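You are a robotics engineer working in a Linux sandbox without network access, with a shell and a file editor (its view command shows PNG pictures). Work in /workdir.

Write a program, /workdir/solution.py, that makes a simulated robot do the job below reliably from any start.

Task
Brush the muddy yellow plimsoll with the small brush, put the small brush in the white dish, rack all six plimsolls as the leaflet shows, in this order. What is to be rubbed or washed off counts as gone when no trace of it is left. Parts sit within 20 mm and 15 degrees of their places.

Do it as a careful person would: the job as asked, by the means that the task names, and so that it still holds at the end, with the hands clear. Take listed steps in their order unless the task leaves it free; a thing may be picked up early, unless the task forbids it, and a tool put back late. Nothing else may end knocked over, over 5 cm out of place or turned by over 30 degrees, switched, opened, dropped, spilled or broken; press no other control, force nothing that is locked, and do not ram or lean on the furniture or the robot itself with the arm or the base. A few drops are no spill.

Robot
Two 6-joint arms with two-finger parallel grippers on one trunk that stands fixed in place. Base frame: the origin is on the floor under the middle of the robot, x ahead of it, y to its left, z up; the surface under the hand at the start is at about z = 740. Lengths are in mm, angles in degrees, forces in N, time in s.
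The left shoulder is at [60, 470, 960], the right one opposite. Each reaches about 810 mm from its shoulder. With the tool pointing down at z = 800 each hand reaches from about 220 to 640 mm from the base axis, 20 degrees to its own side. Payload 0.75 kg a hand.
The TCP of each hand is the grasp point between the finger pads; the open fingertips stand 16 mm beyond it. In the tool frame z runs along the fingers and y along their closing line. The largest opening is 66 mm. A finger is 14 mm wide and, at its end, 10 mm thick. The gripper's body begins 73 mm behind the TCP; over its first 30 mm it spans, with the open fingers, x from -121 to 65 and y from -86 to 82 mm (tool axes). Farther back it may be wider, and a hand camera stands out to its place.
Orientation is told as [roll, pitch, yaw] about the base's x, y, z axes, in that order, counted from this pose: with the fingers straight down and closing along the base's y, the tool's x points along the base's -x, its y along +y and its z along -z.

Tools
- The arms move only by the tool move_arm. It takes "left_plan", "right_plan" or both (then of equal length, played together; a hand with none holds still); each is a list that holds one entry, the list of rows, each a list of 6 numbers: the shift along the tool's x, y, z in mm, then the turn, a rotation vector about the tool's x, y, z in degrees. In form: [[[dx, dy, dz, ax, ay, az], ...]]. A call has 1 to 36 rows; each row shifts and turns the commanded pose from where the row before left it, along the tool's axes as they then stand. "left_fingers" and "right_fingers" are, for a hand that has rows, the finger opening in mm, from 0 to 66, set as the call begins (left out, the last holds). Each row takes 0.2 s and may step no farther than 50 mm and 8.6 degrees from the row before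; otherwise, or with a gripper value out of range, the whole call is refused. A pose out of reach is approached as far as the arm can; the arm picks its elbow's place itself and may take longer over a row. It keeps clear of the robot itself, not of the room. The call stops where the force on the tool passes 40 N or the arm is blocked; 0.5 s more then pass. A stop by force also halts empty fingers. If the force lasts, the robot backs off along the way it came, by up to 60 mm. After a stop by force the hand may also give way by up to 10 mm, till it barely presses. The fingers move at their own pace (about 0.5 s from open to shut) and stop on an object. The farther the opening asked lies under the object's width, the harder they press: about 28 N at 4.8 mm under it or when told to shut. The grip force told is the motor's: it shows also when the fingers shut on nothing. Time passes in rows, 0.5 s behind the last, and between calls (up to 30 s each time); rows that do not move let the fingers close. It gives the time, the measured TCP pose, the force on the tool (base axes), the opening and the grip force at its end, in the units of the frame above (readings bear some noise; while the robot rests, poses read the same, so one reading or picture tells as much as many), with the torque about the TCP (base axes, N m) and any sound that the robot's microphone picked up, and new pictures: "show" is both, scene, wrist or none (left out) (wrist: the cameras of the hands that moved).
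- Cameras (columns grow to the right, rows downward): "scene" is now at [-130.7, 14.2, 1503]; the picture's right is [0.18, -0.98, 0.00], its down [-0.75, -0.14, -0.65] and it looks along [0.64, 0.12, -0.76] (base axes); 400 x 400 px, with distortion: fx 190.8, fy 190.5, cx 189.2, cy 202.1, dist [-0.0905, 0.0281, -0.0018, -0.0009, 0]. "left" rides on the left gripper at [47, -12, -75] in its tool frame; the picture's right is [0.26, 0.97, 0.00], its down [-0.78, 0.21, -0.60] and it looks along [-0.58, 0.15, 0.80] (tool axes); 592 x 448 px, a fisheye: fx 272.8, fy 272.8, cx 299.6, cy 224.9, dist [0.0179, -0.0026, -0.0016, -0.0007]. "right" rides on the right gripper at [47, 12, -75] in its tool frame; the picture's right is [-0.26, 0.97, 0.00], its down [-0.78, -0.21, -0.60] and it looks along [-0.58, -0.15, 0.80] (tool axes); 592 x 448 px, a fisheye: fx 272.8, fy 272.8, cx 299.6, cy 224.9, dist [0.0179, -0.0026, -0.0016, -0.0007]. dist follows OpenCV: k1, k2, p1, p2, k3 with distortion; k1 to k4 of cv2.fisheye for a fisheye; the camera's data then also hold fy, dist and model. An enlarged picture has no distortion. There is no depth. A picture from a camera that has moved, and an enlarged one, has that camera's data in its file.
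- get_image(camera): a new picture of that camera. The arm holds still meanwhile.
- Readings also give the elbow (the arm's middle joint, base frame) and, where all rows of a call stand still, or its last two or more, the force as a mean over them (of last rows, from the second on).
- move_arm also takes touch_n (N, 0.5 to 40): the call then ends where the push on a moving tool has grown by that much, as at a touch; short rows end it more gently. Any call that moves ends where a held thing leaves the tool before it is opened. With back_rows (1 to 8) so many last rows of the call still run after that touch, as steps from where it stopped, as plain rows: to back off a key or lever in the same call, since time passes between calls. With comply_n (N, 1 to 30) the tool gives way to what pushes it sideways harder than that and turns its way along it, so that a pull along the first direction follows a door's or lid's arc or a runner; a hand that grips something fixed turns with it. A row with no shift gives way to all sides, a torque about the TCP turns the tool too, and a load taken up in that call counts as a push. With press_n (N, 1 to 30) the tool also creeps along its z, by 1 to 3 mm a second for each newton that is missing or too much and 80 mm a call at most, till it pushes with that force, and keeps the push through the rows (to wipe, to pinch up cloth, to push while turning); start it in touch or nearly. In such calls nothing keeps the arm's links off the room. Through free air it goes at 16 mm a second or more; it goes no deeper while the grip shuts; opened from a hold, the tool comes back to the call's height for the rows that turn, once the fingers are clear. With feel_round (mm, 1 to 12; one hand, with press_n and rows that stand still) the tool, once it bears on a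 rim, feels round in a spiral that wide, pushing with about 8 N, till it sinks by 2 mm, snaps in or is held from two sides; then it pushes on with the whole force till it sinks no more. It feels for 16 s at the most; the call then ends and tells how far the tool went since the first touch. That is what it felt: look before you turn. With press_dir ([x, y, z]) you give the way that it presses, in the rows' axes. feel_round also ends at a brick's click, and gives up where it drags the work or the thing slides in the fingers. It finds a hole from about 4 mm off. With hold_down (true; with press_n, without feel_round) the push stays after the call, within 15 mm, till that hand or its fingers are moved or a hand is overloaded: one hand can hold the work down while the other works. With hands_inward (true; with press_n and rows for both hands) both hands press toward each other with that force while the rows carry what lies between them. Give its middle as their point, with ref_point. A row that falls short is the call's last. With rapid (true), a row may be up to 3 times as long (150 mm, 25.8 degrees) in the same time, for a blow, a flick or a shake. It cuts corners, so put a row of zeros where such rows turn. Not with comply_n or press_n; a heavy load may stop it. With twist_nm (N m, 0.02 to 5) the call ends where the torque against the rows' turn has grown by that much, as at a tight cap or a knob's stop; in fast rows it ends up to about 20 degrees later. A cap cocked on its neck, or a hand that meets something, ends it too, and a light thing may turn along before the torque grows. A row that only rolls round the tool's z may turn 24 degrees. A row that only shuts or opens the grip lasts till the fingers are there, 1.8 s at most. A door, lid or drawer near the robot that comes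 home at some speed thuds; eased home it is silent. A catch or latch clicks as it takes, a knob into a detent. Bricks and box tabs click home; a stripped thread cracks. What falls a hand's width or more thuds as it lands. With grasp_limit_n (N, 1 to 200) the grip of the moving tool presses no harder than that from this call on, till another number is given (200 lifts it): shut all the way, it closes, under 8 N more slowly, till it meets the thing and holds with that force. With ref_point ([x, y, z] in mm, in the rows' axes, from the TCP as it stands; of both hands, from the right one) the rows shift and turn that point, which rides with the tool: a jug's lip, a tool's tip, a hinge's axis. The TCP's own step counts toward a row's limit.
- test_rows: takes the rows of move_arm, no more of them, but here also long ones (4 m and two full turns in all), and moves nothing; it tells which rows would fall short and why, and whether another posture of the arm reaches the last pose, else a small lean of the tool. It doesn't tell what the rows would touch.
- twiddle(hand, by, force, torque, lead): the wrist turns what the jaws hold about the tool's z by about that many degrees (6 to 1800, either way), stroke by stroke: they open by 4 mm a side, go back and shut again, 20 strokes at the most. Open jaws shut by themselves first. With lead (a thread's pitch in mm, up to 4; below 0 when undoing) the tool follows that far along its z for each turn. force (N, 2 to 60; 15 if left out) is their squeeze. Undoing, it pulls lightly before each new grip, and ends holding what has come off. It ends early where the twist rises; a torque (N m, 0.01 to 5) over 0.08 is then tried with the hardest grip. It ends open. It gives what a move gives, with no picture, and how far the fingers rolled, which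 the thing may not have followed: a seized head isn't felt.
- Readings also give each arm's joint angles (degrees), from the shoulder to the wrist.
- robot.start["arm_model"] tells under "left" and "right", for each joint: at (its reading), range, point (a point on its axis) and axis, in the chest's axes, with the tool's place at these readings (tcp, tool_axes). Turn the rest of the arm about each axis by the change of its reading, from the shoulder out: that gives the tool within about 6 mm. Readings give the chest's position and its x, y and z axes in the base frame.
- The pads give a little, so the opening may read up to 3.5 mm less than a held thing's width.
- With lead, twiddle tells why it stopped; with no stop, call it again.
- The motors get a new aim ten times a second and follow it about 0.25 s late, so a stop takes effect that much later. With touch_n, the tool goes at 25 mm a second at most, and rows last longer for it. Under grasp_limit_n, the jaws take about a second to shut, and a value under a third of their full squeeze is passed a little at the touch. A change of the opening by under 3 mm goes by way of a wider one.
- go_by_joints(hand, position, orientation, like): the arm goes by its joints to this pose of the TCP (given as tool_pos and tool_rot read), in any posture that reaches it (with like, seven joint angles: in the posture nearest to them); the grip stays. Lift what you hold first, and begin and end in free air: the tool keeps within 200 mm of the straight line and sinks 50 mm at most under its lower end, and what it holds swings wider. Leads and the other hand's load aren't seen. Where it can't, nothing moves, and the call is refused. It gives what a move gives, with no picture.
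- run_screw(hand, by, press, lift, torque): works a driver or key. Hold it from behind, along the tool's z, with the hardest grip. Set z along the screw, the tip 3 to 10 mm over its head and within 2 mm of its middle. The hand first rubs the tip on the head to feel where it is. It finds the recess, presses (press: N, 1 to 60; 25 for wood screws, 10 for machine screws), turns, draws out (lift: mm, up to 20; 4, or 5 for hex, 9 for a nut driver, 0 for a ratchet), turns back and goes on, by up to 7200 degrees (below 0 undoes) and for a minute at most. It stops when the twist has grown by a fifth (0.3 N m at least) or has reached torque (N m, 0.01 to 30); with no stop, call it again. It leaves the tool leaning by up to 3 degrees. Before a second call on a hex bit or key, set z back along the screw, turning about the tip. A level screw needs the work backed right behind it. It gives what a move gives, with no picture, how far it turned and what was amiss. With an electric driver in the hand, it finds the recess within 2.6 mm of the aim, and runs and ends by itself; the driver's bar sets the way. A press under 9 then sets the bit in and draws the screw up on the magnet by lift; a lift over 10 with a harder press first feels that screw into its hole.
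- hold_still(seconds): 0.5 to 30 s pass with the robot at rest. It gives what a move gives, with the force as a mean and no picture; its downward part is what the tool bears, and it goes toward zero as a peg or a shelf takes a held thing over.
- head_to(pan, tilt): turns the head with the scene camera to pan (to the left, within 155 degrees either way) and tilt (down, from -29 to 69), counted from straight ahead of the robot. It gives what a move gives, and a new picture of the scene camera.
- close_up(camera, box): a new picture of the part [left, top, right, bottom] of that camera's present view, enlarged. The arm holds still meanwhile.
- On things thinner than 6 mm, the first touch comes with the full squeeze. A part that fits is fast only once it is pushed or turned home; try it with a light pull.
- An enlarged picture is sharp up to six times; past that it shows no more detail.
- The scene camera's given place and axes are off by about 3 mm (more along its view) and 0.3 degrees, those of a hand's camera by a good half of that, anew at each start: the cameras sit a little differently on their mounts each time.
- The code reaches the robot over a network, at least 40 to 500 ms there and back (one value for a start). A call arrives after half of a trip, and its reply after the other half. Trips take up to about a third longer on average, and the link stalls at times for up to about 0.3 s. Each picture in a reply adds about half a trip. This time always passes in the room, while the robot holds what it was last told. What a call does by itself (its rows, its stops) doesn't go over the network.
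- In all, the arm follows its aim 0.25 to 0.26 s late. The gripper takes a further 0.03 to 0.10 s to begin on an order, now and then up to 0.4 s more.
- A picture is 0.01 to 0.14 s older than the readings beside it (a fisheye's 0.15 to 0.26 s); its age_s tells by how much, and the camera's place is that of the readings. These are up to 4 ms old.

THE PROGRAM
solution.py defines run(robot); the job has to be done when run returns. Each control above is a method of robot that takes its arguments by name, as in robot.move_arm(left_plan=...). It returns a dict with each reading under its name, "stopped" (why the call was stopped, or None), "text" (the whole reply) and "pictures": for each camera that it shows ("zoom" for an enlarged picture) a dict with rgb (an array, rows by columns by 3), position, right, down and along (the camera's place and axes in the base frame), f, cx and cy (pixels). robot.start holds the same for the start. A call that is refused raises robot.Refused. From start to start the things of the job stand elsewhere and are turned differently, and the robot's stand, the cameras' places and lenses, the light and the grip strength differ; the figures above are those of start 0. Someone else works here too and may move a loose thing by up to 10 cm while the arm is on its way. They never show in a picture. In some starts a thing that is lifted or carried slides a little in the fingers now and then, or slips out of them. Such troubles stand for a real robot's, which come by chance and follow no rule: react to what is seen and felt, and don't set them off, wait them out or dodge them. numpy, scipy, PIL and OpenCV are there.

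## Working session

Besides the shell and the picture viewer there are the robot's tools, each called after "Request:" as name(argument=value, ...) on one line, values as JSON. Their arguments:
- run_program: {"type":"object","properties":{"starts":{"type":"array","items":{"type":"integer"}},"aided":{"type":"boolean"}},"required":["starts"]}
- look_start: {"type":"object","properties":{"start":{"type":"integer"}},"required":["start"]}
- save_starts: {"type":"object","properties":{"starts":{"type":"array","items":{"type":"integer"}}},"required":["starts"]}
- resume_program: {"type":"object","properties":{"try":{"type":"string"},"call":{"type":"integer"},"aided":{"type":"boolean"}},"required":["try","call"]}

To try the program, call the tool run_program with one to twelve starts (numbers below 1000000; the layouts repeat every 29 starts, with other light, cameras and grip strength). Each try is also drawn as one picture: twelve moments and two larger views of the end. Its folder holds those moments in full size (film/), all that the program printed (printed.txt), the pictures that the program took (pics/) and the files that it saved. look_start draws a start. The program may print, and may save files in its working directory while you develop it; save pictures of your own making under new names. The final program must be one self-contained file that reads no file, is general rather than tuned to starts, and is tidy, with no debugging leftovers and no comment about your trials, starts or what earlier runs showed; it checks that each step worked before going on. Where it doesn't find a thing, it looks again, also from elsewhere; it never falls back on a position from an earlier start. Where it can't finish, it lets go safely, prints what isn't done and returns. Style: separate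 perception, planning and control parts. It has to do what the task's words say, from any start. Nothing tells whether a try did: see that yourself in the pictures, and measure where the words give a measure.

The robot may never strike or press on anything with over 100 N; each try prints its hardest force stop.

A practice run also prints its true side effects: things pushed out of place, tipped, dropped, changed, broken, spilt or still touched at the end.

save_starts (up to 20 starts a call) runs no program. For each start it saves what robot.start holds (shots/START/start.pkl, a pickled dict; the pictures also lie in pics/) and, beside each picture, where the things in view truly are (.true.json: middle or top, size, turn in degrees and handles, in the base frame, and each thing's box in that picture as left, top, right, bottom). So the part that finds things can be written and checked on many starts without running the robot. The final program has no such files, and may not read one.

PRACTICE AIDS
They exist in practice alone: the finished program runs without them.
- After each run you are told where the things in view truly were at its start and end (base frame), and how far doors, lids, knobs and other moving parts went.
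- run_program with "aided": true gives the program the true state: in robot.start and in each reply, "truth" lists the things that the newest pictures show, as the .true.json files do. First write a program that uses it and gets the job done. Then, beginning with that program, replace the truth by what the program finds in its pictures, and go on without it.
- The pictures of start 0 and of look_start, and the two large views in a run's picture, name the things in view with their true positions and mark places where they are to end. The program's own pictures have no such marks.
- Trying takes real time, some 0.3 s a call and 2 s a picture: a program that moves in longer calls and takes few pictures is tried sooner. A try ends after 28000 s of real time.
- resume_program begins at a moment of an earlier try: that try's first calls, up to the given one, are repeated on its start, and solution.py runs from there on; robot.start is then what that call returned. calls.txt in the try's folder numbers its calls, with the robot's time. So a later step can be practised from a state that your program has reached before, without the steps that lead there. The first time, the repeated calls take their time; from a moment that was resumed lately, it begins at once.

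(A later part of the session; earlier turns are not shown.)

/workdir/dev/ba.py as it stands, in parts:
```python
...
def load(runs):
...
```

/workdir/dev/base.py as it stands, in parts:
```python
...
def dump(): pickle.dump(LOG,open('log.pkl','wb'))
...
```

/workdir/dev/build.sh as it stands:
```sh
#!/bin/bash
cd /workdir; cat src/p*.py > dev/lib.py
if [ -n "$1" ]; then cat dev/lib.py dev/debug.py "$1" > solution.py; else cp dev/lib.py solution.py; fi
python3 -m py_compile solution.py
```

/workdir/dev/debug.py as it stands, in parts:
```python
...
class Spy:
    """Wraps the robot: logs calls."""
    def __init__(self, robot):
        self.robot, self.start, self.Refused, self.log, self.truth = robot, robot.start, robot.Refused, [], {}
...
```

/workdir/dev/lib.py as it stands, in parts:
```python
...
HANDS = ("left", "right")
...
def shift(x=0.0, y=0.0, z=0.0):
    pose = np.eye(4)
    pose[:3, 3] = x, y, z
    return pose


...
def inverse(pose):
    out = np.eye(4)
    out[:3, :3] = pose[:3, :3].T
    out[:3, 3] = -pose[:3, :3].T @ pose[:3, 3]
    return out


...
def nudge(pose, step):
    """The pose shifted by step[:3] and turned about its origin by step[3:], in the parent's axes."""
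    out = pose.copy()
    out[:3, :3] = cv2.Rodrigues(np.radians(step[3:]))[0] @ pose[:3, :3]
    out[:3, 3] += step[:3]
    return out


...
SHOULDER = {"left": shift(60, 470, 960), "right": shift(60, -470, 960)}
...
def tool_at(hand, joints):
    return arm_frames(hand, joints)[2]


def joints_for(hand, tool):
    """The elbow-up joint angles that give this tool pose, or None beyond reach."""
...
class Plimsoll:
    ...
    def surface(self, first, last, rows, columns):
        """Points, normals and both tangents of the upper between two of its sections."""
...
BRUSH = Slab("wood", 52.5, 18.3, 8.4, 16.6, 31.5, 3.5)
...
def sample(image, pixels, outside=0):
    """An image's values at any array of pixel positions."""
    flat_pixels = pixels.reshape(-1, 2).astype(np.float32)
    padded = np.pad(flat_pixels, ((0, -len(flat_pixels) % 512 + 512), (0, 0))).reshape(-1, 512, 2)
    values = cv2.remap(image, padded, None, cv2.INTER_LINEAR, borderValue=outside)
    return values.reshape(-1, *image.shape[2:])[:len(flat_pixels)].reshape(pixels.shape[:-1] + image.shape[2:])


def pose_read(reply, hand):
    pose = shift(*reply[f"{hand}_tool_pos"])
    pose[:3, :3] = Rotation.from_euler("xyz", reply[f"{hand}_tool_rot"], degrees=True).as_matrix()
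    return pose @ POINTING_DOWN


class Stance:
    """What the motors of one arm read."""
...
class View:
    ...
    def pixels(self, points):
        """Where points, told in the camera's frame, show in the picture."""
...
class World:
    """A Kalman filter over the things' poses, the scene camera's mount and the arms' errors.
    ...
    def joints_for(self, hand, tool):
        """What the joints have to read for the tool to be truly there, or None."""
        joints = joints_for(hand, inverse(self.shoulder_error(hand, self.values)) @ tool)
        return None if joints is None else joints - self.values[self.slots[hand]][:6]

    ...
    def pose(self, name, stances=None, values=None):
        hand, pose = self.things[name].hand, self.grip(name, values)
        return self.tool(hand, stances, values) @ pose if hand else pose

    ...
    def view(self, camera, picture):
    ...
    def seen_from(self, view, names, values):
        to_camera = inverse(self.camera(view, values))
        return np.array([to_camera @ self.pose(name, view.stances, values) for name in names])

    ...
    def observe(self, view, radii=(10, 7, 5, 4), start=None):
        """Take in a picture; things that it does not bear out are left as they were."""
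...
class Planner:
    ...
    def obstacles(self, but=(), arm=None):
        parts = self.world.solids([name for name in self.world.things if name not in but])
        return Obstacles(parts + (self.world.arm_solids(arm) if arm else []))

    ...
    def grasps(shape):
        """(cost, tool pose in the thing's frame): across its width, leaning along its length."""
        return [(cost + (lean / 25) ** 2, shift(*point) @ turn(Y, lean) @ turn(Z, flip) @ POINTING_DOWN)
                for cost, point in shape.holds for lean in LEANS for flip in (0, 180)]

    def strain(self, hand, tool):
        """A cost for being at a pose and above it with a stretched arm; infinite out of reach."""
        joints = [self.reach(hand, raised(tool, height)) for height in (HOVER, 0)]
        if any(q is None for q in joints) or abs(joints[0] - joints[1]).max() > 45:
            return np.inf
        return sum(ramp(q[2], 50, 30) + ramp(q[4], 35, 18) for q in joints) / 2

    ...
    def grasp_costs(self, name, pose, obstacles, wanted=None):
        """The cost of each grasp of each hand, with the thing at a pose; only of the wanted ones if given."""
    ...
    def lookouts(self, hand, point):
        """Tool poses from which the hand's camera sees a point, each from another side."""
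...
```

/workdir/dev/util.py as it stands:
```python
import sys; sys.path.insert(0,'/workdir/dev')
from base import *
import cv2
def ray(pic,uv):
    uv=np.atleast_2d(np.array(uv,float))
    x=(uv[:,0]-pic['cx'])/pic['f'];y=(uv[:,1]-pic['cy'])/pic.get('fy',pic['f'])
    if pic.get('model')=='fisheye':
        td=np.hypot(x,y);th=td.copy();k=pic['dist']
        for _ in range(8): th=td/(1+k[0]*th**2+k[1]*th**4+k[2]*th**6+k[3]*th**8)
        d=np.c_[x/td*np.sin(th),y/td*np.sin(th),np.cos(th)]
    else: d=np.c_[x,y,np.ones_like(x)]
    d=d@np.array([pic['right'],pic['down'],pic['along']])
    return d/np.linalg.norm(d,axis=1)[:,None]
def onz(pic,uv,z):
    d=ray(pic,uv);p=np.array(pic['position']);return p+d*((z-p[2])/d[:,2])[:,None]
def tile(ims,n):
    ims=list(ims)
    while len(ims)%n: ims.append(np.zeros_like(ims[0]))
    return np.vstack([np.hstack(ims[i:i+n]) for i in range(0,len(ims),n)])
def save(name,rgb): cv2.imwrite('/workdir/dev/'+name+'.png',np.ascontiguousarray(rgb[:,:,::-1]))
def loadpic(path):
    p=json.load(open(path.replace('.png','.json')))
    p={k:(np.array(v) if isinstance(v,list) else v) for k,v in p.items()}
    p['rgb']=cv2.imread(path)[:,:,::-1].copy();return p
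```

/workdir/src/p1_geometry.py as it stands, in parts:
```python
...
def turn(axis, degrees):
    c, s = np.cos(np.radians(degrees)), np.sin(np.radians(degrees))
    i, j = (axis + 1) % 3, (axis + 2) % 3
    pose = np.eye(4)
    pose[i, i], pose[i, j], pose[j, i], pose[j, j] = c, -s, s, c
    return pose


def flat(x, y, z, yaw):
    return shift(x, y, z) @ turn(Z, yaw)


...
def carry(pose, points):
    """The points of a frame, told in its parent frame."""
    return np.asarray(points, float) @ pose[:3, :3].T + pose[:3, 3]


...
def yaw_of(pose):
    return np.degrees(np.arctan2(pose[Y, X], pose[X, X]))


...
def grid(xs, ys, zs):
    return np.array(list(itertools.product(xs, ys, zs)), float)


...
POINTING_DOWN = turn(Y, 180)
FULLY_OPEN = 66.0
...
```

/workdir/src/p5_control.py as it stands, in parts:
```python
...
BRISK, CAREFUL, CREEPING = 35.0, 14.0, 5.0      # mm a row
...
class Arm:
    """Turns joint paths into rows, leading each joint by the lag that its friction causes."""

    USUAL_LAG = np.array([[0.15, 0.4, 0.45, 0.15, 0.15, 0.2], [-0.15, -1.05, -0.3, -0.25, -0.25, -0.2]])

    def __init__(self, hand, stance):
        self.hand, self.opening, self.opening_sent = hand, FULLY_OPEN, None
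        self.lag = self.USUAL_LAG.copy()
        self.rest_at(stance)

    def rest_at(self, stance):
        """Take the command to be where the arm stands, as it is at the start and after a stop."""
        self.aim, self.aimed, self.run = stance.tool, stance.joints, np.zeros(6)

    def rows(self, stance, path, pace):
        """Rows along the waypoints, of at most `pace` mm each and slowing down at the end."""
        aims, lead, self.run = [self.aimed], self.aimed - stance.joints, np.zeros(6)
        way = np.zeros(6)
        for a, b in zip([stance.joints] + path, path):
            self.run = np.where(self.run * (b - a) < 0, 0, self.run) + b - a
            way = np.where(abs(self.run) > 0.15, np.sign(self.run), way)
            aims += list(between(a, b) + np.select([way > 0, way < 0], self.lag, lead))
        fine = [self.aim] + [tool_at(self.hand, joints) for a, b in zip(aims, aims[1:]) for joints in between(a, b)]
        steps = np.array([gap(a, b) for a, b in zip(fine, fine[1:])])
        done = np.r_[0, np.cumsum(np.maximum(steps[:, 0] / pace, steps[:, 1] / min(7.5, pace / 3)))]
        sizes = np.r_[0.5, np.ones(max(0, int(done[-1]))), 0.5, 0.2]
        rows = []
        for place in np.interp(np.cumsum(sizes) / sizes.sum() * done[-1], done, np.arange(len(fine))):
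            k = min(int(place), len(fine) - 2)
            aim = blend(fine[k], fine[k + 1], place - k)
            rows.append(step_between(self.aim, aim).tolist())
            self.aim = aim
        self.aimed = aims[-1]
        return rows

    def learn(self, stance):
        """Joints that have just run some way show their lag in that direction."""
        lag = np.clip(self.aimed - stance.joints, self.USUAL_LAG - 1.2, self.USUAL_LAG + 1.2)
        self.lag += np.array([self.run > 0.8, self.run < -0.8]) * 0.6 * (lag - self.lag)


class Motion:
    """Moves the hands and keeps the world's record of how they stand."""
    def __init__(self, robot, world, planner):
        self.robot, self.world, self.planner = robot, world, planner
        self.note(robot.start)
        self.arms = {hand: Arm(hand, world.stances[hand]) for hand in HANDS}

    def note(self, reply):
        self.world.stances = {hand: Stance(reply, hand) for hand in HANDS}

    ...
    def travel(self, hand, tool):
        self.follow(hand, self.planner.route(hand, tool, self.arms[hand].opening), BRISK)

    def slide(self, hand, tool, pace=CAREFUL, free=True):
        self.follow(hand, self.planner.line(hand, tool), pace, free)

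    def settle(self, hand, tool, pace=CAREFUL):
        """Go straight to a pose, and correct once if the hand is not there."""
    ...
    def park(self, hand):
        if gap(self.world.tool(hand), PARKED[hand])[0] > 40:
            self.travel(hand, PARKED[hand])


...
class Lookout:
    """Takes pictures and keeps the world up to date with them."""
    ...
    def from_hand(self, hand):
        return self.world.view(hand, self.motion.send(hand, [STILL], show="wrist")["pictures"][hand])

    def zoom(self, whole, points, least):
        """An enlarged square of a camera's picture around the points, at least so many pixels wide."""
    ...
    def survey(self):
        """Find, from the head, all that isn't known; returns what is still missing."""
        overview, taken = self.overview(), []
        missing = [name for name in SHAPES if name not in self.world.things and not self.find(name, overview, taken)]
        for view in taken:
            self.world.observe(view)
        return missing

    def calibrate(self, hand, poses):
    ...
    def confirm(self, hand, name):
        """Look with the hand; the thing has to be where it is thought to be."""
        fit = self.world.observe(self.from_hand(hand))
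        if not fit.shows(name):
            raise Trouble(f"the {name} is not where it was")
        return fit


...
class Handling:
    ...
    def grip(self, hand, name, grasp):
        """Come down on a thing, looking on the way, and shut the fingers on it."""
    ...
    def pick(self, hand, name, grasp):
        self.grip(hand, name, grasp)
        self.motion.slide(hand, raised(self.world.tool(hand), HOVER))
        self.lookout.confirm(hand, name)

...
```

Request:
run_program(starts=[1], aided=true)

```text
start 1: the program ran to its end; ended at 228 s after 71 calls; force stops 0; side effects: none; picture: runs/011_start1/film.png
truly, at the start (base frame, mm): small brush middle [530.0, -119.0, 756.0], turned -16.0 degrees; muddy yellow plimsoll middle [363.0, 146.0, 763.0], turned -177.0 degrees; dish top [504.0, -239.0, 744.0], turned -76.0 degrees; left red plimsoll middle [369.0, -89.0, 763.0], turned 22.0 degrees; right red plimsoll middle [367.0, 394.0, 763.0], turned -165.0 degrees; right yellow plimsoll middle [364.0, 270.0, 763.0], turned -148.0 degrees; left blue plimsoll middle [358.0, 42.0, 763.0], turned -177.0 degrees; right blue plimsoll middle [384.0, 559.0, 763.0], turned 31.0 degrees; white dish middle [504.0, -239.0, 748.0], turned -76.0 degrees; plimsoll leaflet middle [719.0, 111.0, 873.0], turned -85.0 degrees
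truly, at the end (base frame, mm): small brush middle [506.0, -238.0, 760.0], turned 12.0 degrees; muddy yellow plimsoll middle [363.0, 146.0, 763.0], turned -177.0 degrees; dish top [504.0, -239.0, 744.0], turned -76.0 degrees; left red plimsoll middle [336.0, -49.0, 763.0], turned -45.0 degrees; right red plimsoll middle [367.0, 394.0, 763.0], turned -165.0 degrees; right yellow plimsoll middle [364.0, 270.0, 763.0], turned -148.0 degrees; left blue plimsoll middle [358.0, 42.0, 763.0], turned -177.0 degrees; right blue plimsoll middle [384.0, 559.0, 763.0], turned 31.0 degrees; plimsoll leaflet middle [719.0, 111.0, 873.0], turned -85.0 degrees; white dish middle [504.0, -239.0, 748.0], turned -76.0 degrees
ows 1 pos [324.7, -47.0, 835.9] F [0.5, 0.2, -5.4] w 51.6 g 0.0 
  obs 25 right dish:56/56 lrp:83/86 lbp:58/66 brush:58/60
placed [ 0.  -0.5  0.8 -0.1 -0.3 -0.2]
left red plimsoll left cost 1.5156250143051362 goal [531.1 402.4 803.4] 0.07907448090619727 grasp [-38.    1.4  24. ] [ 0.2  0.  -1. ] plan s 0.4259672164916992
  #61 t202 right rows 24 pos [250.4, -562.5, 1081.5] F [5.7, -1.5, 2.4] w 51.6 g 0.1 
     miss [-2.4  0.6  0.3] q [-31. -30. 114.   5.  92. -31.] run [ -86.3  -63.8   30.1    1.3   34.8 -131.4] lag [ 1.64 -0.61  0.29 -1.31  0.02  1.27]
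  #62 t210 left rows 35 pos [327.7, -49.0, 836.4] F [-5.5, 12.5, 0.2] w 54.9 g 0.0 
     miss [ 2.2 -2.2 -1. ] q [  64.   48.   58.   -4.   64. -159.] run [  98.7   72.1  -49.8   -4.3  -31.6 -125.2] lag [ 0.15 -0.33  0.81  0.47 -0.78  0.03]
  #63 t211 left rows 1 pos [327.7, -49.1, 836.5] F [-5.3, 11.2, 0.4] w 54.9 g 0.0 
  obs 26 left lrp:88/92 lbp:41/41
  #64 t214 left rows 7 pos [329.2, -50.2, 805.3] F [0.7, -0.8, 2.9] w 54.9 g 0.0 
     miss [ 2.3 -2.8  3.8] q [  64.   50.   61.   -5.   58. -158.] run [ 0.1  2.   3.3 -0.6 -5.8  0.9] lag [ 0.27  0.11  0.77  0.14 -0.35  0.34]
  #65 t216 left rows 5 pos [326.4, -47.0, 800.3] F [-0.8, 2.1, 2.7] w 54.9 g 0.0 
     miss [-0.5  0.4 -1.2] q [  64.   50.   61.   -5.   59. -158.] run [ 0.1  0.1  0.5 -0.   0.2 -0.4] lag [ 0.15 -0.15  0.86  0.43 -0.3  -0.25]
  #66 t217 left rows 1 pos [326.3, -46.9, 800.1] F [-0.3, 2.1, 2.6] w 54.9 g 0.2 
  obs 27 left lrp:68/75 lbp:22/22
  #67 t220 left rows 7 pos [327.9, -47.3, 765.5] F [1.6, -3.5, 3.1] w 54.9 g 0.1 
     miss [1.1 0.2 2.3] q [  64.   53.   63.   -6.   54. -158.] run [ 0.   3.3  1.1 -0.5 -5.   0.6] lag [ 0.19  0.38  0.4   0.45 -0.34  0.25]
  #68 t221 left rows 4 pos [327.4, -47.5, 765.4] F [-1.3, 1.7, 5.3] w 40.1 g 21.8 
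  #69 t224 left rows 10 pos [325.6, -42.6, 819.3] F [0.5, -1.5, -6.7] w 40.1 g 22.1 
     miss [ -1.8   5.1 -16.2] q [  64.   49.   60.   -6.   63. -158.] run [ 0.  -6.3 -2.1  0.5  8.4 -1. ] lag [ 0.11 -2.26  0.32  0.5  -0.46 -0.2 ]
  #70 t225 left rows 1 pos [325.6, -42.8, 819.9] F [2.8, -2.9, -6.4] w 40.1 g 21.4 
  obs 28 left lrp:50/54 lbp:36/36 grip [-0.4  0.8 -0.4 -1.4 -0.8  0.4]
  #71 t228 left rows 20 pos [412.1, 49.6, 886.8] F [-9.3, 9.5, 0.5] w 0.0 g 16.7 stopped in row 8 (left hand): the held thing left the tool; the commanded pose is now the measured one
TROUBLE the left arm stopped: stopped in row 8 (left hand): the held thing left the tool; the commanded pose is now the measured one
```

```bash
cd /workdir; sed -n '/^brush right/,/^left red plimsoll left/p' runs/011_start1/printed.txt | cut -c1-200; tail -5 runs/011_start1/calls.txt | cut -c1-400; cat > dev/sheet.py <<'E'
import sys; sys.path.insert(0,'/workdir/dev')
from util import *
import glob
run=glob.glob(f'/workdir/runs/{int(sys.argv[1]):03d}_*')[int(os.environ.get('K',0))] if sys.argv[1].isdigit() else sys.argv[1]
ims=[]
for a in sys.argv[2:]:
    f=f'{run}/obs{int(a):03d}.jpg' if a.isdigit() else sorted(glob.glob(f'{run}/{a}*'))[-1]
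    im=cv2.imread(f)[:,:,::-1];k=min(592/im.shape[1],448/im.shape[0]);im=cv2.resize(im,None,fx=k,fy=k)
    c=np.zeros((448,592,3),np.uint8);c[:im.shape[0],:im.shape[1]]=im;cv2.putText(c,a,(3,14),0,.5,(255,255,0));ims.append(c)
save('m',tile(ims,min(3,len(ims))))
E
python3 dev/sheet.py 11 16 19 22 27 28 film/11
```

```text
brush right cost 5.562691850488752 goal [ 503.7 -237.8  743.9] 13.624775562409718 grasp [30.  0. 24.] [ 0.2  0.  -1. ] plan s 6.250859260559082
  #25 t98 right rows 27 pos [556.5, -117.3, 838.6] F [-13.0, -10.1, 0.8] w 53.1 g 0.1 
     miss [ 1.8 -0.5 -0.9] q [  37.   55.   45.   -4.   71. -125.] run [ 65.7  84.  -68.7  -9.7 -21.4 -96.7] lag [ 0.24  0.04  0.35 -0.23 -0.48 -0.06]
  #26 t99 right rows 1 pos [556.5, -117.3, 838.7] F [-12.5, -10.4, -0.9] w 53.1 g 0.0 
  obs 14 right dish:40/40 lrp:66/78 lyp:20/20 lbp:50/65 brush:60/60
  #27 t102 right rows 7 pos [556.2, -117.9, 808.7] F [0.9, -0.2, 2.9] w 53.1 g 0.2 
     miss [1.4 2.7 3.1] q [  37.   56.   48.   -5.   66. -125.] run [-0.   1.1  4.3 -0.6 -5.5  0.1] lag [ 0.16  0.05  0.88 -0.32 -0.71  0.1 ]
  #28 t104 right rows 5 pos [554.3, -119.4, 802.5] F [12.1, 7.6, -0.4] w 53.1 g 0.2 
     miss [-0.5  1.2 -3.1] q [  37.   56.   49.   -5.   65. -125.] run [-0.1 -0.2  0.9 -0.2 -0.4  0.2] lag [ 0.06 -0.82  0.35 -0.19 -0.08  0.35]
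  #29 t105 right rows 1 pos [554.2, -119.4, 802.4] F [9.7, 8.2, -0.5] w 53.1 g 0.1 
  obs 15 right dish:17/17 lrp:69/84 lbp:27/49 brush:60/60
  #30 t108 right rows 8 pos [554.7, -118.5, 768.9] F [-3.6, -3.0, 2.2] w 53.1 g 0.1 
     miss [-0.1  2.1  1.8] q [  37.   59.   50.   -5.   61. -125.] run [-0.1  3.3  0.6 -0.3 -3.6  0.9] lag [-0.01  0.13  0.76 -0.46 -0.73  0.66]
  #31 t110 right rows 4 pos [555.6, -118.6, 768.6] F [-7.2, -4.6, 3.6] w 35.3 g 22.0 
  #32 t112 right rows 10 pos [551.6, -120.6, 824.4] F [1.0, 0.6, -6.0] w 35.3 g 21.7 
     miss [ -3.9  -2.2 -14.2] q [  37.   55.   47.   -5.   70. -125.] run [-0.  -5.6 -2.8  0.5  8.3 -1.3] lag [-0.07 -1.89  0.01  0.2  -0.02 -0.46]
  #33 t113 right rows 1 pos [551.8, -120.5, 824.9] F [2.6, 1.4, -5.5] w 35.3 g 22.6 
  obs 16 right dish:48/48 lrp:4/14 lbp:34/44 brush:29/29 grip [-0.3  0.4 -0.7 -0.3 -0.2  0.4]
  #34 t116 right rows 8 pos [530.4, -219.4, 846.3] F [11.4, 6.1, -4.7] w 35.3 g 21.0 
     miss [-2.3  7.5  0.6] q [  27.   34.   84.    2.   48. -165.] run [-10.1 -21.3  36.8   6.4 -21.  -40.4] lag [-0.16 -1.29  0.3   0.09 -0.09 -0.35]
  #35 t117 right rows 1 pos [530.4, -219.5, 846.4] F [10.8, 6.4, -2.8] w 35.3 g 22.0 
  obs 17 right rack:17/18 dish:29/29 brush:26/28 grip [-0.7  0.7 -1.  -0.4 -0.5  0.5]
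  #36 t120 right rows 8 pos [532.5, -223.2, 808.4] F [-0.1, -0.2, 2.6] w 35.3 g 21.9 
     miss [-0.6  4.6  2.8] q [  27.   38.   84.    3.   44. -166.] run [-0.9  4.1  1.2 -0.1 -4.5 -0.2] lag [-0.22  0.29  0.6  -0.34 -0.47  0.28]
  #37 t122 right rows 5 pos [533.6, -226.2, 807.0] F [0.2, 0.3, 1.1] w 35.3 g 22.3 
     miss [0.5 1.6 1.4] q [  27.   38.   85.    3.   44. -166.] run [-0.4  0.2  0.3 -0.4 -0.1  0.6] lag [-0.1   0.29  0.64 -0.56 -0.46  0.53]
  #38 t123 right rows 1 pos [533.4, -226.3, 806.8] F [0.0, 0.3, 1.5] w 35.3 g 21.8 
  obs 18 right dish:38/38 brush:28/29 grip [-1.3  0.8 -2.  -0.5  0.6  0.6]
  #39 t126 right rows 6 pos [533.8, -226.9, 785.0] F [1.4, 1.0, 3.1] w 35.3 g 22.0 
     miss [0.8 1.6 1.8] q [  27.   40.   86.    2.   40. -165.] run [ 0.1  2.   1.8 -0.9 -4.7  0.6] lag [-0.08  0.19  0.98 -0.63 -0.89  0.47]
  #40 t128 right rows 6 pos [532.8, -228.2, 777.2] F [1.5, 0.4, 3.1] w 35.3 g 22.7 
     miss [-0.2  0.4  1. ] q [  27.   40.   87.    2.   38. -165.] run [ 0.   0.8  0.5 -0.5 -1.3  0. ] lag [-0.04  0.42  0.53 -0.79 -0.43  0.54]
  #41 t129 right rows 4 pos [532.7, -228.5, 776.8] F [0.4, 0.1, 3.5] w 49.4 g 0.0 
  #42 t132 right rows 11 pos [530.8, -228.9, 845.1] F [0.1, 0.5, -5.2] w 49.4 g 0.1 
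     miss [-1.4 -1.3 -1.7] q [  27.   33.   85.    2.   47. -165.] run [-0.  -7.3 -2.   0.2  9.3 -0.4] lag [-0.02 -1.34 -0.24  0.3   0.04 -0.38]
  #43 t133 right rows 1 pos [531.0, -228.7, 845.6] F [1.0, 0.0, -5.2] w 49.4 g 0.1 
  obs 19 right rack:15/15 dish:70/70 brush:60/60
placed [-0.5  0.7 -3.3 -0.9  0.4 -1.5]
left red plimsoll right cost 3.7656250143051517 goal [350. -75. 740.] -45.0 grasp [-25.    2.3  24. ] [ 0.  0. -1.] plan s 21.663666009902954
  #44 t162 right rows 28 pos [337.2, -88.7, 838.0] F [6.8, 9.0, -1.6] w 55.1 g 0.1 
     miss [-0.7 -2.7 -0.3] q [53. 30. 91.  4. 55. 31.] run [ 26.2  -3.    5.7   1.8   8.  196.1] lag [ 0.22 -1.08  0.3   0.42  0.05  0.17]
  #45 t163 right rows 1 pos [337.1, -88.8, 838.0] F [6.1, 8.5, -2.1] w 55.1 g 0.0 
  obs 20 right rack:28/38 dish:13/13 lrp:81/82 lbp:31/31
  #46 t166 right rows 8 pos [339.2, -85.2, 808.5] F [0.1, 0.4, 3.2] w 55.1 g 0.0 
     miss [1.  0.8 2.1] q [53. 33. 92.  4. 50. 31.] run [ 0.1  3.6  0.7  0.2 -4.5 -0.3] lag [ 0.25  0.58  0.24  0.29 -0.17 -0.25]
  #47 t167 right rows 1 pos [339.1, -85.3, 808.3] F [0.1, -0.6, 3.7] w 55.1 g 0.0 
  obs 21 right rack:19/38 lrp:79/79 lbp:25/25
  #48 t170 right rows 7 pos [338.3, -86.7, 767.8] F [-0.8, 1.2, 3.5] w 55.1 g 0.0 
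     miss [-0.4 -0.4 -0.6] q [53. 38. 93.  4. 45. 31.] run [ 0.1  4.8 -0.  -0.  -4.5  0. ] lag [ 0.2   0.47  0.25  0.42 -0.1  -0.22]
  #49 t172 right rows 4 pos [338.5, -86.6, 767.6] F [1.2, 2.1, 8.0] w 42.4 g 22.2 
  #50 t175 right rows 11 pos [336.0, -86.3, 835.9] F [2.2, 1.7, -7.2] w 42.4 g 21.3 
     miss [-1.6 -0.1 -1.7] q [53. 30. 91.  4. 54. 31.] run [-0.  -7.8 -1.8 -0.1  9.6  0. ] lag [ 0.02 -1.16 -0.54  0.5   0.47 -0.45]
  #51 t176 right rows 1 pos [336.0, -86.1, 836.3] F [1.2, 1.8, -6.8] w 42.4 g 22.0 
  obs 22 right rack:9/20 dish:17/17 lrp:50/64 lyp:11/12 lbp:32/32 grip [ 0.9  0.6 -0.1 -0.2  0.7 -0.5]
  #52 t180 right rows 14 pos [327.0, -49.2, 835.6] F [-4.6, -9.6, 0.1] w 42.4 g 22.1 
     miss [ 1.6 -3.1 -1.7] q [ 57.  35.  83.   2.  59. 102.] run [ 4.1  4.7 -8.7 -1.2  4.2 70.9] lag [ 0.2   0.38 -0.56  0.56  0.19 -0.29]
  #53 t181 right rows 1 pos [327.0, -49.0, 835.6] F [-5.5, -9.1, -0.6] w 42.4 g 21.5 
  obs 23 right dish:15/21 lrp:54/68 lbp:43/46 brush:44/46 grip [ 0.6  0.  -0.2 -0.2  1.  -0.4]
  #54 t184 right rows 8 pos [326.1, -47.6, 796.7] F [-0.1, -0.3, 2.9] w 42.4 g 22.1 
     miss [-0.2 -1.6 -0.6] q [ 57.  39.  84.   2.  54. 102.] run [ 0.1  4.   1.   0.6 -5.3 -0.1] lag [ 0.21  0.26  0.69  0.52 -0.87 -0.02]
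  #55 t185 right rows 1 pos [326.1, -47.7, 796.5] F [-0.7, -0.9, 2.1] w 42.4 g 21.7 
  obs 24 right dish:38/44 lrp:51/67 lbp:29/30 brush:58/60 grip [ 0.7 -0.3  0.2 -0.5  0.9 -0.3]
  #56 t188 right rows 6 pos [326.4, -46.6, 772.3] F [0.9, -0.2, 2.7] w 42.4 g 21.4 
     miss [-0.4 -0.7 -0.8] q [ 57.  41.  85.   2.  50. 102.] run [ 0.   2.3  0.9  0.1 -4.2  0.5] lag [ 0.22  0.22  0.62  0.52 -0.77 -0.1 ]
  #57 t190 right rows 6 pos [326.9, -46.3, 767.9] F [-0.9, -2.4, 9.6] w 42.4 g 21.9 
     miss [ 0.  -0.4  1.8] q [ 57.  41.  85.   2.  49. 102.] run [ 0.   0.7  0.  -0.  -1.  -0. ] lag [ 0.25  0.65  0.25  0.5  -0.46 -0.08]
  #58 t192 right rows 4 pos [326.7, -46.3, 765.8] F [-0.5, -1.1, 2.6] w 51.6 g 0.2 
  #59 t194 right rows 11 pos [324.6, -47.2, 835.5] F [0.2, -0.6, -5.6] w 51.6 g 0.1 
     miss [-1.4 -1.1 -0.2] q [ 57.  34.  84.   2.  57. 102.] run [-0.  -7.4 -1.7  0.1  9.1 -0.3] lag [ 0.18 -0.98 -0.87  0.44  0.29 -0.35]
  #60 t195 right rows 1 pos [324.7, -47.0, 835.9] F [0.5, 0.2, -5.4] w 51.6 g 0.0 
  obs 25 right dish:56/56 lrp:83/86 lbp:58/66 brush:58/60
placed [ 0.  -0.5  0.8 -0.1 -0.3 -0.2]
left red plimsoll left cost 1.5156250143051362 goal [531.1 402.4 803.4] 0.07907448090619727 grasp [-38.    1.4  24. ] [ 0.2  0.  -1. ] plan s 0.4259672164916992
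67 219.5 s move_arm
68 221.2 s move_arm
69 223.8 s move_arm
70 224.8 s move_arm
71 228.0 s move_arm
```

View /workdir/dev/m.png

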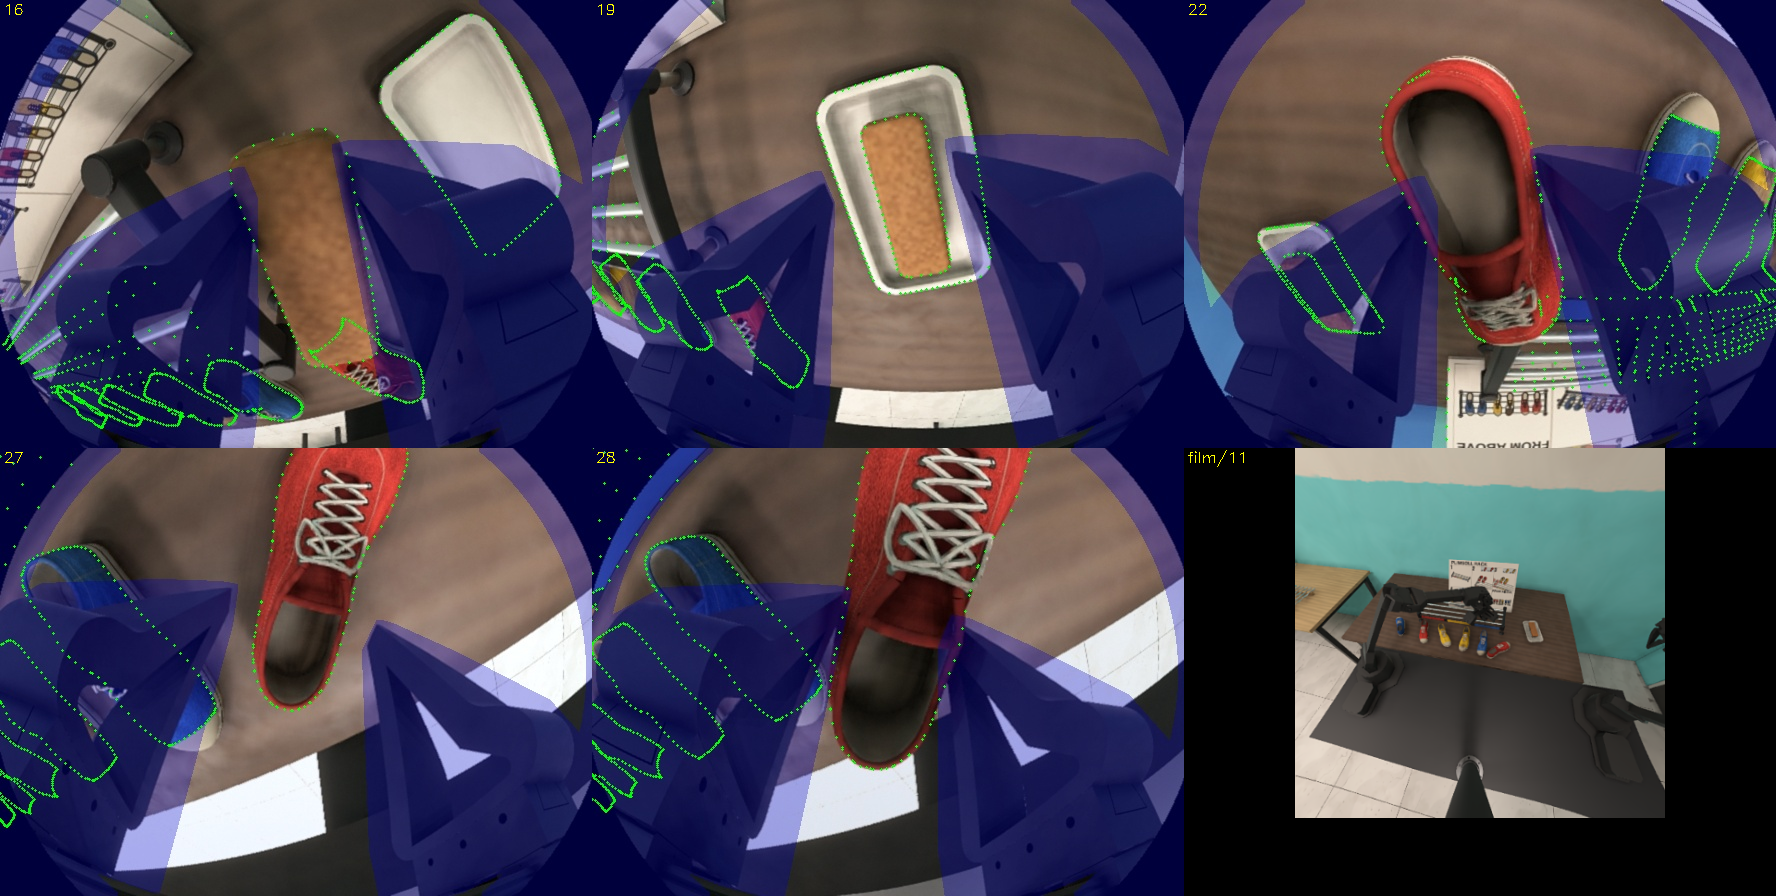

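```bash
cd /workdir; cat > dev/t4.py <<'E'
import sys,time,pickle; sys.path.insert(0,'/workdir/dev')
exec(open('/workdir/dev/lib.py').read())
from scipy.optimize import least_squares
np.set_printoptions(precision=2,suppress=True,linewidth=190)
ALL=[]
for s in (1,8,3):
    L=pickle.load(open(f'runs/007_start{s}/log.pkl','rb'));S=pickle.load(open(f'shots/{s}/start.pkl','rb'))
    for h in HANDS:
        D=[];prev=None
        for t,o in L:
            if 'cmd' in o and o['cmd'][0]==h:
                T=shift(*o['cmd'][1]);T[:3,:3]=o['cmd'][2];q=Stance(o,h).joints
                if prev is not None: D.append((T,q,q-prev))
                prev=q
        T0=pose_read(S,h)
        def feats(q):
            u=np.sin(np.radians(q[1]+11.23));f=np.sin(np.radians(q[1]+q[2]));r=np.hypot(*(tool_at(h,q)-SHOULDER[h])[:2,3])/500
            return r
        def res(x,out=False):
            M=nudge(T0,x[:6])@inverse(T0);r=[]
            for T,q,d in D:
                lag=joints_for(h,M@T)-q;k=feats(q)
                pred=np.sign(d)*x[6:12]+np.array([0,x[12]*k+np.sign(d[1])*x[14]*(k-1),x[13],0,0,0])
                r.append((lag-pred)*(abs(d)>1))
                if out: ALL.append((q,d,lag,k))
            return np.ravel(r)
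        f=least_squares(res,np.zeros(15),loss='soft_l1',f_scale=.2);res(f.x,True)
        print(s,h,'start rot',S[h+'_tool_rot'],'fit',f.x[:6],f.x[6:],'rms',np.sqrt((f.fun.reshape(-1,6)**2).mean(0)))
pickle.dump(ALL,open('dev/lags.pkl','wb'))
q,d,lag,k=map(np.array,zip(*ALL))
for j in range(6):
    for sg in (1,-1):
        m=d[:,j]*sg>1;A=np.c_[np.ones(m.sum()),k[m]-1];c=np.linalg.lstsq(A,lag[m,j],rcond=None)[0]
        print(j,sg,m.sum(),c,(A@c-lag[m,j]).std().round(2))
m=d[:,1]<-1
print(np.array(sorted(zip(k[m]*500,lag[m,1],d[m,1])))[::4])
E
OMP_NUM_THREADS=1 python3 dev/t4.py
```

```text
1 left start rot [0.6, 0.6, -0.2] fit [ 0.22 -0.27  7.03 -0.75 -0.73 -0.  ] [ 0.06  0.8   0.37  0.14  0.22  0.2  -1.15 -0.32  0.47] rms [0.14 0.23 0.3  0.12 0.23 0.22]
1 right start rot [-0.6, 0.8, 0.3] fit [ 0.62  0.33  6.91  0.44 -0.73  0.01] [ 0.03  0.72  0.49  0.15  0.24  0.26 -0.86 -0.41  0.78] rms [0.12 0.52 0.73 0.21 0.38 0.22]
8 left start rot [0.8, 0.5, -0.2] fit [ 0.03  0.41  6.72 -1.   -0.26  0.1 ] [ 0.12  0.81  0.26  0.19  0.19  0.18 -0.92 -0.33  0.99] rms [0.08 0.43 0.61 0.12 0.33 0.25]
8 right start rot [-0.5, 0.9, 0.2] fit [ 0.86  0.47  7.64  0.68 -0.88 -0.08] [ 0.04  0.72  0.45  0.22  0.17  0.21 -1.2  -0.29  0.79] rms [0.09 0.26 0.43 0.19 0.3  0.31]
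3 left start rot [0.3, 0.8, -0.1] fit [-0.23 -0.46  5.61 -0.41 -0.81  0.04] [ 0.07  0.78  0.5   0.2   0.28  0.29 -1.05 -0.32  0.71] rms [0.09 0.61 1.12 0.2  0.62 0.21]
3 right start rot [-0.8, 0.7, 0.2] fit [ 0.28  0.17  8.63  0.92 -0.75  0.02] [ 0.09  0.78  0.62  0.18  0.3   0.17 -0.95 -0.49  1.07] rms [0.06 0.22 0.33 0.17 0.24 0.26]
0 1 49 [ 0.05 -0.21] 0.15
0 -1 53 [-0.05  0.04] 0.19
1 1 136 [-0.35 -0.7 ] 0.5
1 -1 125 [-1.75 -1.52] 0.34
2 1 137 [0.14 0.2 ] 0.35
2 -1 145 [-0.73  0.23] 0.85
3 1 82 [0.23 0.23] 0.23
3 -1 82 [-0.17  0.02] 0.22
4 1 146 [ 0.16 -0.19] 0.45
4 -1 136 [-0.24 -0.11] 0.27
5 1 111 [ 0.23 -0.17] 0.27
5 -1 106 [-0.21 -0.19] 0.29
[[195.78  -0.21 -77.72]
 [230.69  -0.55 -50.93]
 [287.09  -1.34  -5.29]
 [292.33  -1.13  -5.44]
 [310.99  -1.19  -5.63]
 [324.14  -1.07  -8.23]
 [344.08  -1.22 -28.59]
 [352.06  -2.   -26.71]
 [354.13  -1.33  -3.23]
 [358.15  -1.19 -28.07]
 [364.35  -1.58  -4.41]
 [370.97  -1.79 -26.44]
 [376.83  -1.43  -4.07]
 [380.32  -1.4  -38.18]
 [386.32  -1.64  -3.33]
 [394.71  -1.49  -3.91]
 [403.24  -1.7   -3.25]
 [409.88  -1.91 -23.45]
 [416.37  -2.01  -2.98]
 [421.38  -1.61 -14.81]
 [433.2   -1.12 -20.96]
 [455.9   -2.31  -4.36]
 [468.48  -1.98  -1.8 ]
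 [471.32  -2.29  -2.27]
 [480.04  -2.09  -2.14]
 [486.98  -1.51 -29.37]
 [507.12  -1.84  -3.66]
 [528.24  -1.63 -19.61]
 [564.25  -1.96  -3.37]
 [575.63  -1.76  -4.55]
 [613.9   -2.11 -10.17]
 [634.56  -0.52  -1.07]]
```

```bash
cd /workdir; python3 - <<'E'
p='src/p5_control.py';s=open(p).read()
a=s.index('    USUAL_LAG =');b=s.index('    def rest_at')
s=s[:a]+'''    def __init__(self, hand):
        self.hand, self.opening, self.opening_sent = hand, FULLY_OPEN, None
        self.learnt = np.zeros((2, 6))

    def lag(self, joints):
        """Command less reading when running forwards and backwards; the shoulder's grows with the reach."""
        reach = np.hypot(*(tool_at(self.hand, joints) - SHOULDER[self.hand])[:2, 3]) / 500
        return self.learnt + [[0.1, 0.35 - 0.7 * reach, 0.15, 0.2, 0.2, 0.2],
                              [-0.1, -0.25 - 1.55 * reach, -0.7, -0.2, -0.25, -0.2]]

'''+s[b:]
s=s.replace("as it is at the start and after a stop","as it is after a stop")
s=s.replace("np.select([way > 0, way < 0], self.lag, lead)","np.select([way > 0, way < 0], self.lag(b), lead)")
s=s.replace('''        lag = np.clip(self.aimed - stance.joints, self.USUAL_LAG - 1.2, self.USUAL_LAG + 1.2)
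        self.lag += np.array([self.run > 0.8, self.run < -0.8]) * 0.6 * (lag - self.lag)
''','''        surplus = self.aimed - stance.joints - self.lag(stance.joints)
        self.learnt = np.clip(self.learnt + np.array([self.run > 0.8, self.run < -0.8]) * surplus / 2, -0.7, 0.7)
''')
s=s.replace('''        self.arms = {hand: Arm(hand, world.stances[hand]) for hand in HANDS}
''','''        self.arms = {hand: Arm(hand) for hand in HANDS}
        for hand, arm in self.arms.items():
            # Sending the arm to where it stands makes its commanded pose known.
            arm.rest_at(Stance(robot.start, hand))
            self.note(robot.go_by_joints(hand=hand, position=list(robot.start[f"{hand}_tool_pos"]),
                                         orientation=list(robot.start[f"{hand}_tool_rot"]),
                                         like=list(robot.start[f"{hand}_joint angles"])))
''').replace('''        self.note(robot.start)
''','')
open(p,'w').write(s)
E
cat >> dev/debug.py <<'E'
LAGS = []
_learn = Arm.learn
def _le(self, stance):
    LAGS.append((self.hand, stance.joints, self.run.copy(), self.aimed - stance.joints, self.opening)); pickle.dump(LAGS, open('lags.pkl', 'wb'))
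    _learn(self, stance)
Arm.learn = _le
def rectify(world, view, name, scale=8):
    """The toe of a shoe seen from straight above."""
    shape = world.things[name].shape
    P = shape.surface(8, 14, 200, 200)[0].reshape(-1, 3)
    from scipy.interpolate import griddata
    xs, ys = np.meshgrid(np.arange(20, 78, 1 / scale), np.arange(29, -29, -1 / scale))
    z = griddata(P[::7, :2], P[::7, 2], (xs, ys), fill_value=12)
    return sample(view.rgb, view.pixels(carry(world.seen_from(view, [name], world.values)[0], np.stack([xs, ys, z], -1))))
E
cat > dev/e3.py <<'E'

def run(robot):
    robot = Spy(robot)
    world = World(); planner = Planner(world); motion = Motion(robot, world, planner)
    lookout = Lookout(robot, world, motion); handling = Handling(world, planner, motion, lookout)
    for h in HANDS: motion.park(h)
    print('missing', lookout.survey())
    M = 'left yellow plimsoll'
    for h, n in (('left', M), ('right', 'left red plimsoll')):
        lookout.calibrate(h, planner.lookouts(h, world.pose(n)[:3, 3])); motion.park(h)
    shots = []
    def inspect():
        toe = carry(world.pose(M), (54, -3, 27))
        t = [t for t in [flat(*toe[:2], 900, yaw) @ turn(Y, -lean) @ POINTING_DOWN @ shift(x=-10) for lean in (0, 10, 20) for yaw in (-60, -90, -30)] if planner.reach('left', t) is not None][0]
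        motion.travel('left', t)
        v = lookout.from_hand('left'); world.observe(v)
        z = lookout.zoom(v, carry(world.pose(M), grid((20, 80), (-30, 30), [20])), 75)
        shots.append(rectify(world, z, M)); cv2.imwrite('toe.png', np.hstack(shots)[:, :, ::-1])
        print('shoe', world.pose(M)[:3, 3], yaw_of(world.pose(M)))
        motion.park('left')
    inspect()
    grasp = shift(-15, 0, 24) @ turn(Y, -20) @ POINTING_DOWN
    if abs(yaw_of(world.pose('brush'))) > 90: print('reversed')
    handling.pick('right', 'brush', grasp)
    def tool(u, h):
        shoe = world.pose(M)
        b = shoe @ shift(54, -3, 27.5) @ turn(Y, 15) @ shift(z=h) @ turn(Z, -90) @ turn(Y, 5) @ shift(x=-15 + u)
        return b @ inverse(world.grip('brush'))
    for depth, n in ((2, 1), (5, 1), (8, 2), (8, 4)):
        motion.travel('right', tool(0, 60)); lookout.confirm('right', 'brush')
        motion.settle('right', tool(0, 15))
        motion.slide('right', tool(0, -depth), CREEPING, False)
        print('height', (inverse(tool(0, 0)) @ world.tool('right'))[:3, 3])
        for k in range(n):
            for u in (18, -18):
                motion.slide('right', tool(u, -depth), 10, False)
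                print('height', (inverse(tool(u, 0)) @ world.tool('right'))[:3, 3])
        world.observe(lookout.from_hand('right'))
        motion.slide('right', tool(0, 60)); motion.park('right')
        inspect()
E
dev/build.sh dev/e3.py
```

```text
(no output)
```

Request:
run_program(starts=[12], aided=true)

```text
start 12: the program crashed; ended at 107 s after 34 calls; force stops 0; side effects: br rack is still touched; picture: runs/012_start12/film.png
truly, at the start (base frame, mm): small brush middle [550.0, -250.0, 756.0], turned -32.0 degrees; muddy yellow plimsoll middle [304.0, 24.0, 763.0], turned 179.0 degrees; dish top [535.0, -413.0, 744.0], turned -114.0 degrees; left red plimsoll middle [298.0, -265.0, 763.0], turned 1.0 degrees; right red plimsoll middle [300.0, 219.0, 763.0], turned -169.0 degrees; right yellow plimsoll middle [321.0, 119.0, 763.0], turned -169.0 degrees; left blue plimsoll middle [294.0, -85.0, 763.0], turned -169.0 degrees; right blue plimsoll middle [326.0, 424.0, 763.0], turned -24.0 degrees; white dish middle [535.0, -413.0, 748.0], turned -114.0 degrees; plimsoll leaflet middle [726.0, 122.0, 873.0], turned -85.0 degrees
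truly, at the end (base frame, mm): small brush middle [550.0, -250.0, 756.0], turned -32.0 degrees; muddy yellow plimsoll middle [304.0, 24.0, 763.0], turned 179.0 degrees; dish top [535.0, -413.0, 744.0], turned -114.0 degrees; left red plimsoll middle [298.0, -265.0, 763.0], turned 1.0 degrees; right red plimsoll middle [300.0, 219.0, 763.0], turned -169.0 degrees; right yellow plimsoll middle [321.0, 119.0, 763.0], turned -169.0 degrees; left blue plimsoll middle [294.0, -85.0, 763.0], turned -169.0 degrees; right blue plimsoll middle [326.0, 424.0, 763.0], turned -24.0 degrees; white dish middle [535.0, -413.0, 748.0], turned -114.0 degrees; plimsoll leaflet middle [726.0, 122.0, 873.0], turned -85.0 degrees
 0.14  0.12]
  #26 t79 right rows 1 pos [287.8, -266.8, 922.6] F [1.7, 1.1, 1.9] w 65.8 g 0.1 
  obs 14 right dish:94/94 lrp:99/99 lyp:13/13 lbp:81/86 brush:52/52
  #27 t84 right rows 15 pos [252.8, -563.0, 1078.4] F [1.4, 0.6, -3.9] w 65.8 g 0.1 
     miss [-0.8  0.8 -1.4] q [-24. -28. 113.  -2.  94. -28.] run [-67.  -23.7  -9.4   0.3  32.9 -75.2] lag [-0.43 -0.67 -1.04  0.11  0.22 -0.37]
  #28 t90 left rows 26 pos [250.6, 13.9, 903.4] F [-1.6, 6.0, -0.7] w 65.9 g 0.0 
     miss [-1.3 -0.3 -0.8] q [67. 30. 77.  1. 72.  9.] run [100.8  55.1 -33.7   0.  -21.7  40.6] lag [ 0.04 -0.33 -0.91  0.09  0.03 -0.04]
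  #29 t91 left rows 1 pos [250.6, 13.8, 903.4] F [-2.5, 6.7, -0.1] w 65.9 g 0.0 
  obs 15 left rack:120/131 dish:94/94 lrp:39/43 rrp:24/24 lyp:61/66 ryp:93/104 lbp:72/77
shoe [298.7  26.4 740.3] 179.56802788610779
  #31 t98 left rows 26 pos [255.0, 598.5, 1083.4] F [6.2, 3.7, 3.1] w 65.9 g 0.1 
     miss [-1.3  0.2  0. ] q [-34. -24. 110.   1.  94. -33.] run [-100.9  -54.4   32.8   -0.1   21.7  -41. ] lag [ 0.14 -0.77 -0.09 -0.08 -0.03  0.03]
  #32 t103 right rows 21 pos [534.2, -231.1, 835.9] F [-7.3, -5.1, 2.9] w 52.8 g 0.0 
     miss [-0.3  0.7  0.9] q [ 34.  38.  80. -23.  55.  73.] run [ 57.8  65.6 -32.1 -21.8 -39.7 101.4] lag [ 0.05 -0.61 -0.35 -0.55 -0.84  0.3 ]
  #33 t104 right rows 1 pos [534.3, -231.0, 836.0] F [-6.7, -4.3, 2.0] w 52.8 g 0.0 
  obs 16 right dish:25/34 rbp:0/43 brush:43/43
  #34 t107 right rows 7 pos [537.0, -229.4, 827.0] F [-18.2, -6.8, 33.8] w 49.6 g 0.0 
     miss [ 1.9  4.8 24.5] q [ 34.  38.  82. -25.  52.  74.] run [-0.3  3.1  1.5 -1.5 -4.5  1.9] lag [-0.89  1.97  0.29 -0.3  -1.87  1.02]
Traceback (most recent call last):
  File "solution.py", line 1351, in run
    handling.pick('right', 'brush', grasp)
    ~~~~~~~~~~~~~^^^^^^^^^^^^^^^^^^^^^^^^^
  File "solution.py", line 1243, in pick
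    self.grip(hand, name, grasp)
    ~~~~~~~~~^^^^^^^^^^^^^^^^^^^
  File "solution.py", line 1235, in grip
    motion.settle(hand, raised(world.pose(name) @ grasp, height))
    ~~~~~~~~~~~~~^^^^^^^^^^^^^^^^^^^^^^^^^^^^^^^^^^^^^^^^^^^^^^^^
  File "solution.py", line 1122, in settle
    raise Trouble(f"the {hand} hand is held up {miss:.0f} mm short of its aim")
<run_path>.Trouble: the right hand is held up 25 mm short of its aim
```

```bash
cd /workdir; python3 - <<'E'
s=open('dev/e3.py').read()
a=s.index("    grasp = shift(-15");b=s.index("    for depth, n")
s=s[:a]+'''    def brush_at(u, h, rev):
        return world.pose(M) @ shift(54, -3, 27.5) @ turn(Y, 15) @ shift(z=h) @ turn(Z, -90) @ turn(Y, 5) @ shift(x=-15 + u) @ turn(Z, rev)
    costs = planner.grasp_costs('brush', world.pose('brush'), planner.obstacles(['brush']))[1]
    c, grasp, rev = min(((costs[k] + planner.strain('right', brush_at(0, 0, rev) @ g) + abs(g[0, 3]) / 10, g, rev) for k, (_, g) in enumerate(planner.grasps(BRUSH)) for rev in (0, 180)), key=lambda t: t[0])
    print('grasp', c, grasp, rev)
    handling.pick('right', 'brush', grasp)
    def tool(u, h): return brush_at(u, h, rev) @ inverse(world.grip('brush'))
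'''+s[b:]
open('dev/e3.py','w').write(s)
E
dev/build.sh dev/e3.py
```

```text
(no output)
```

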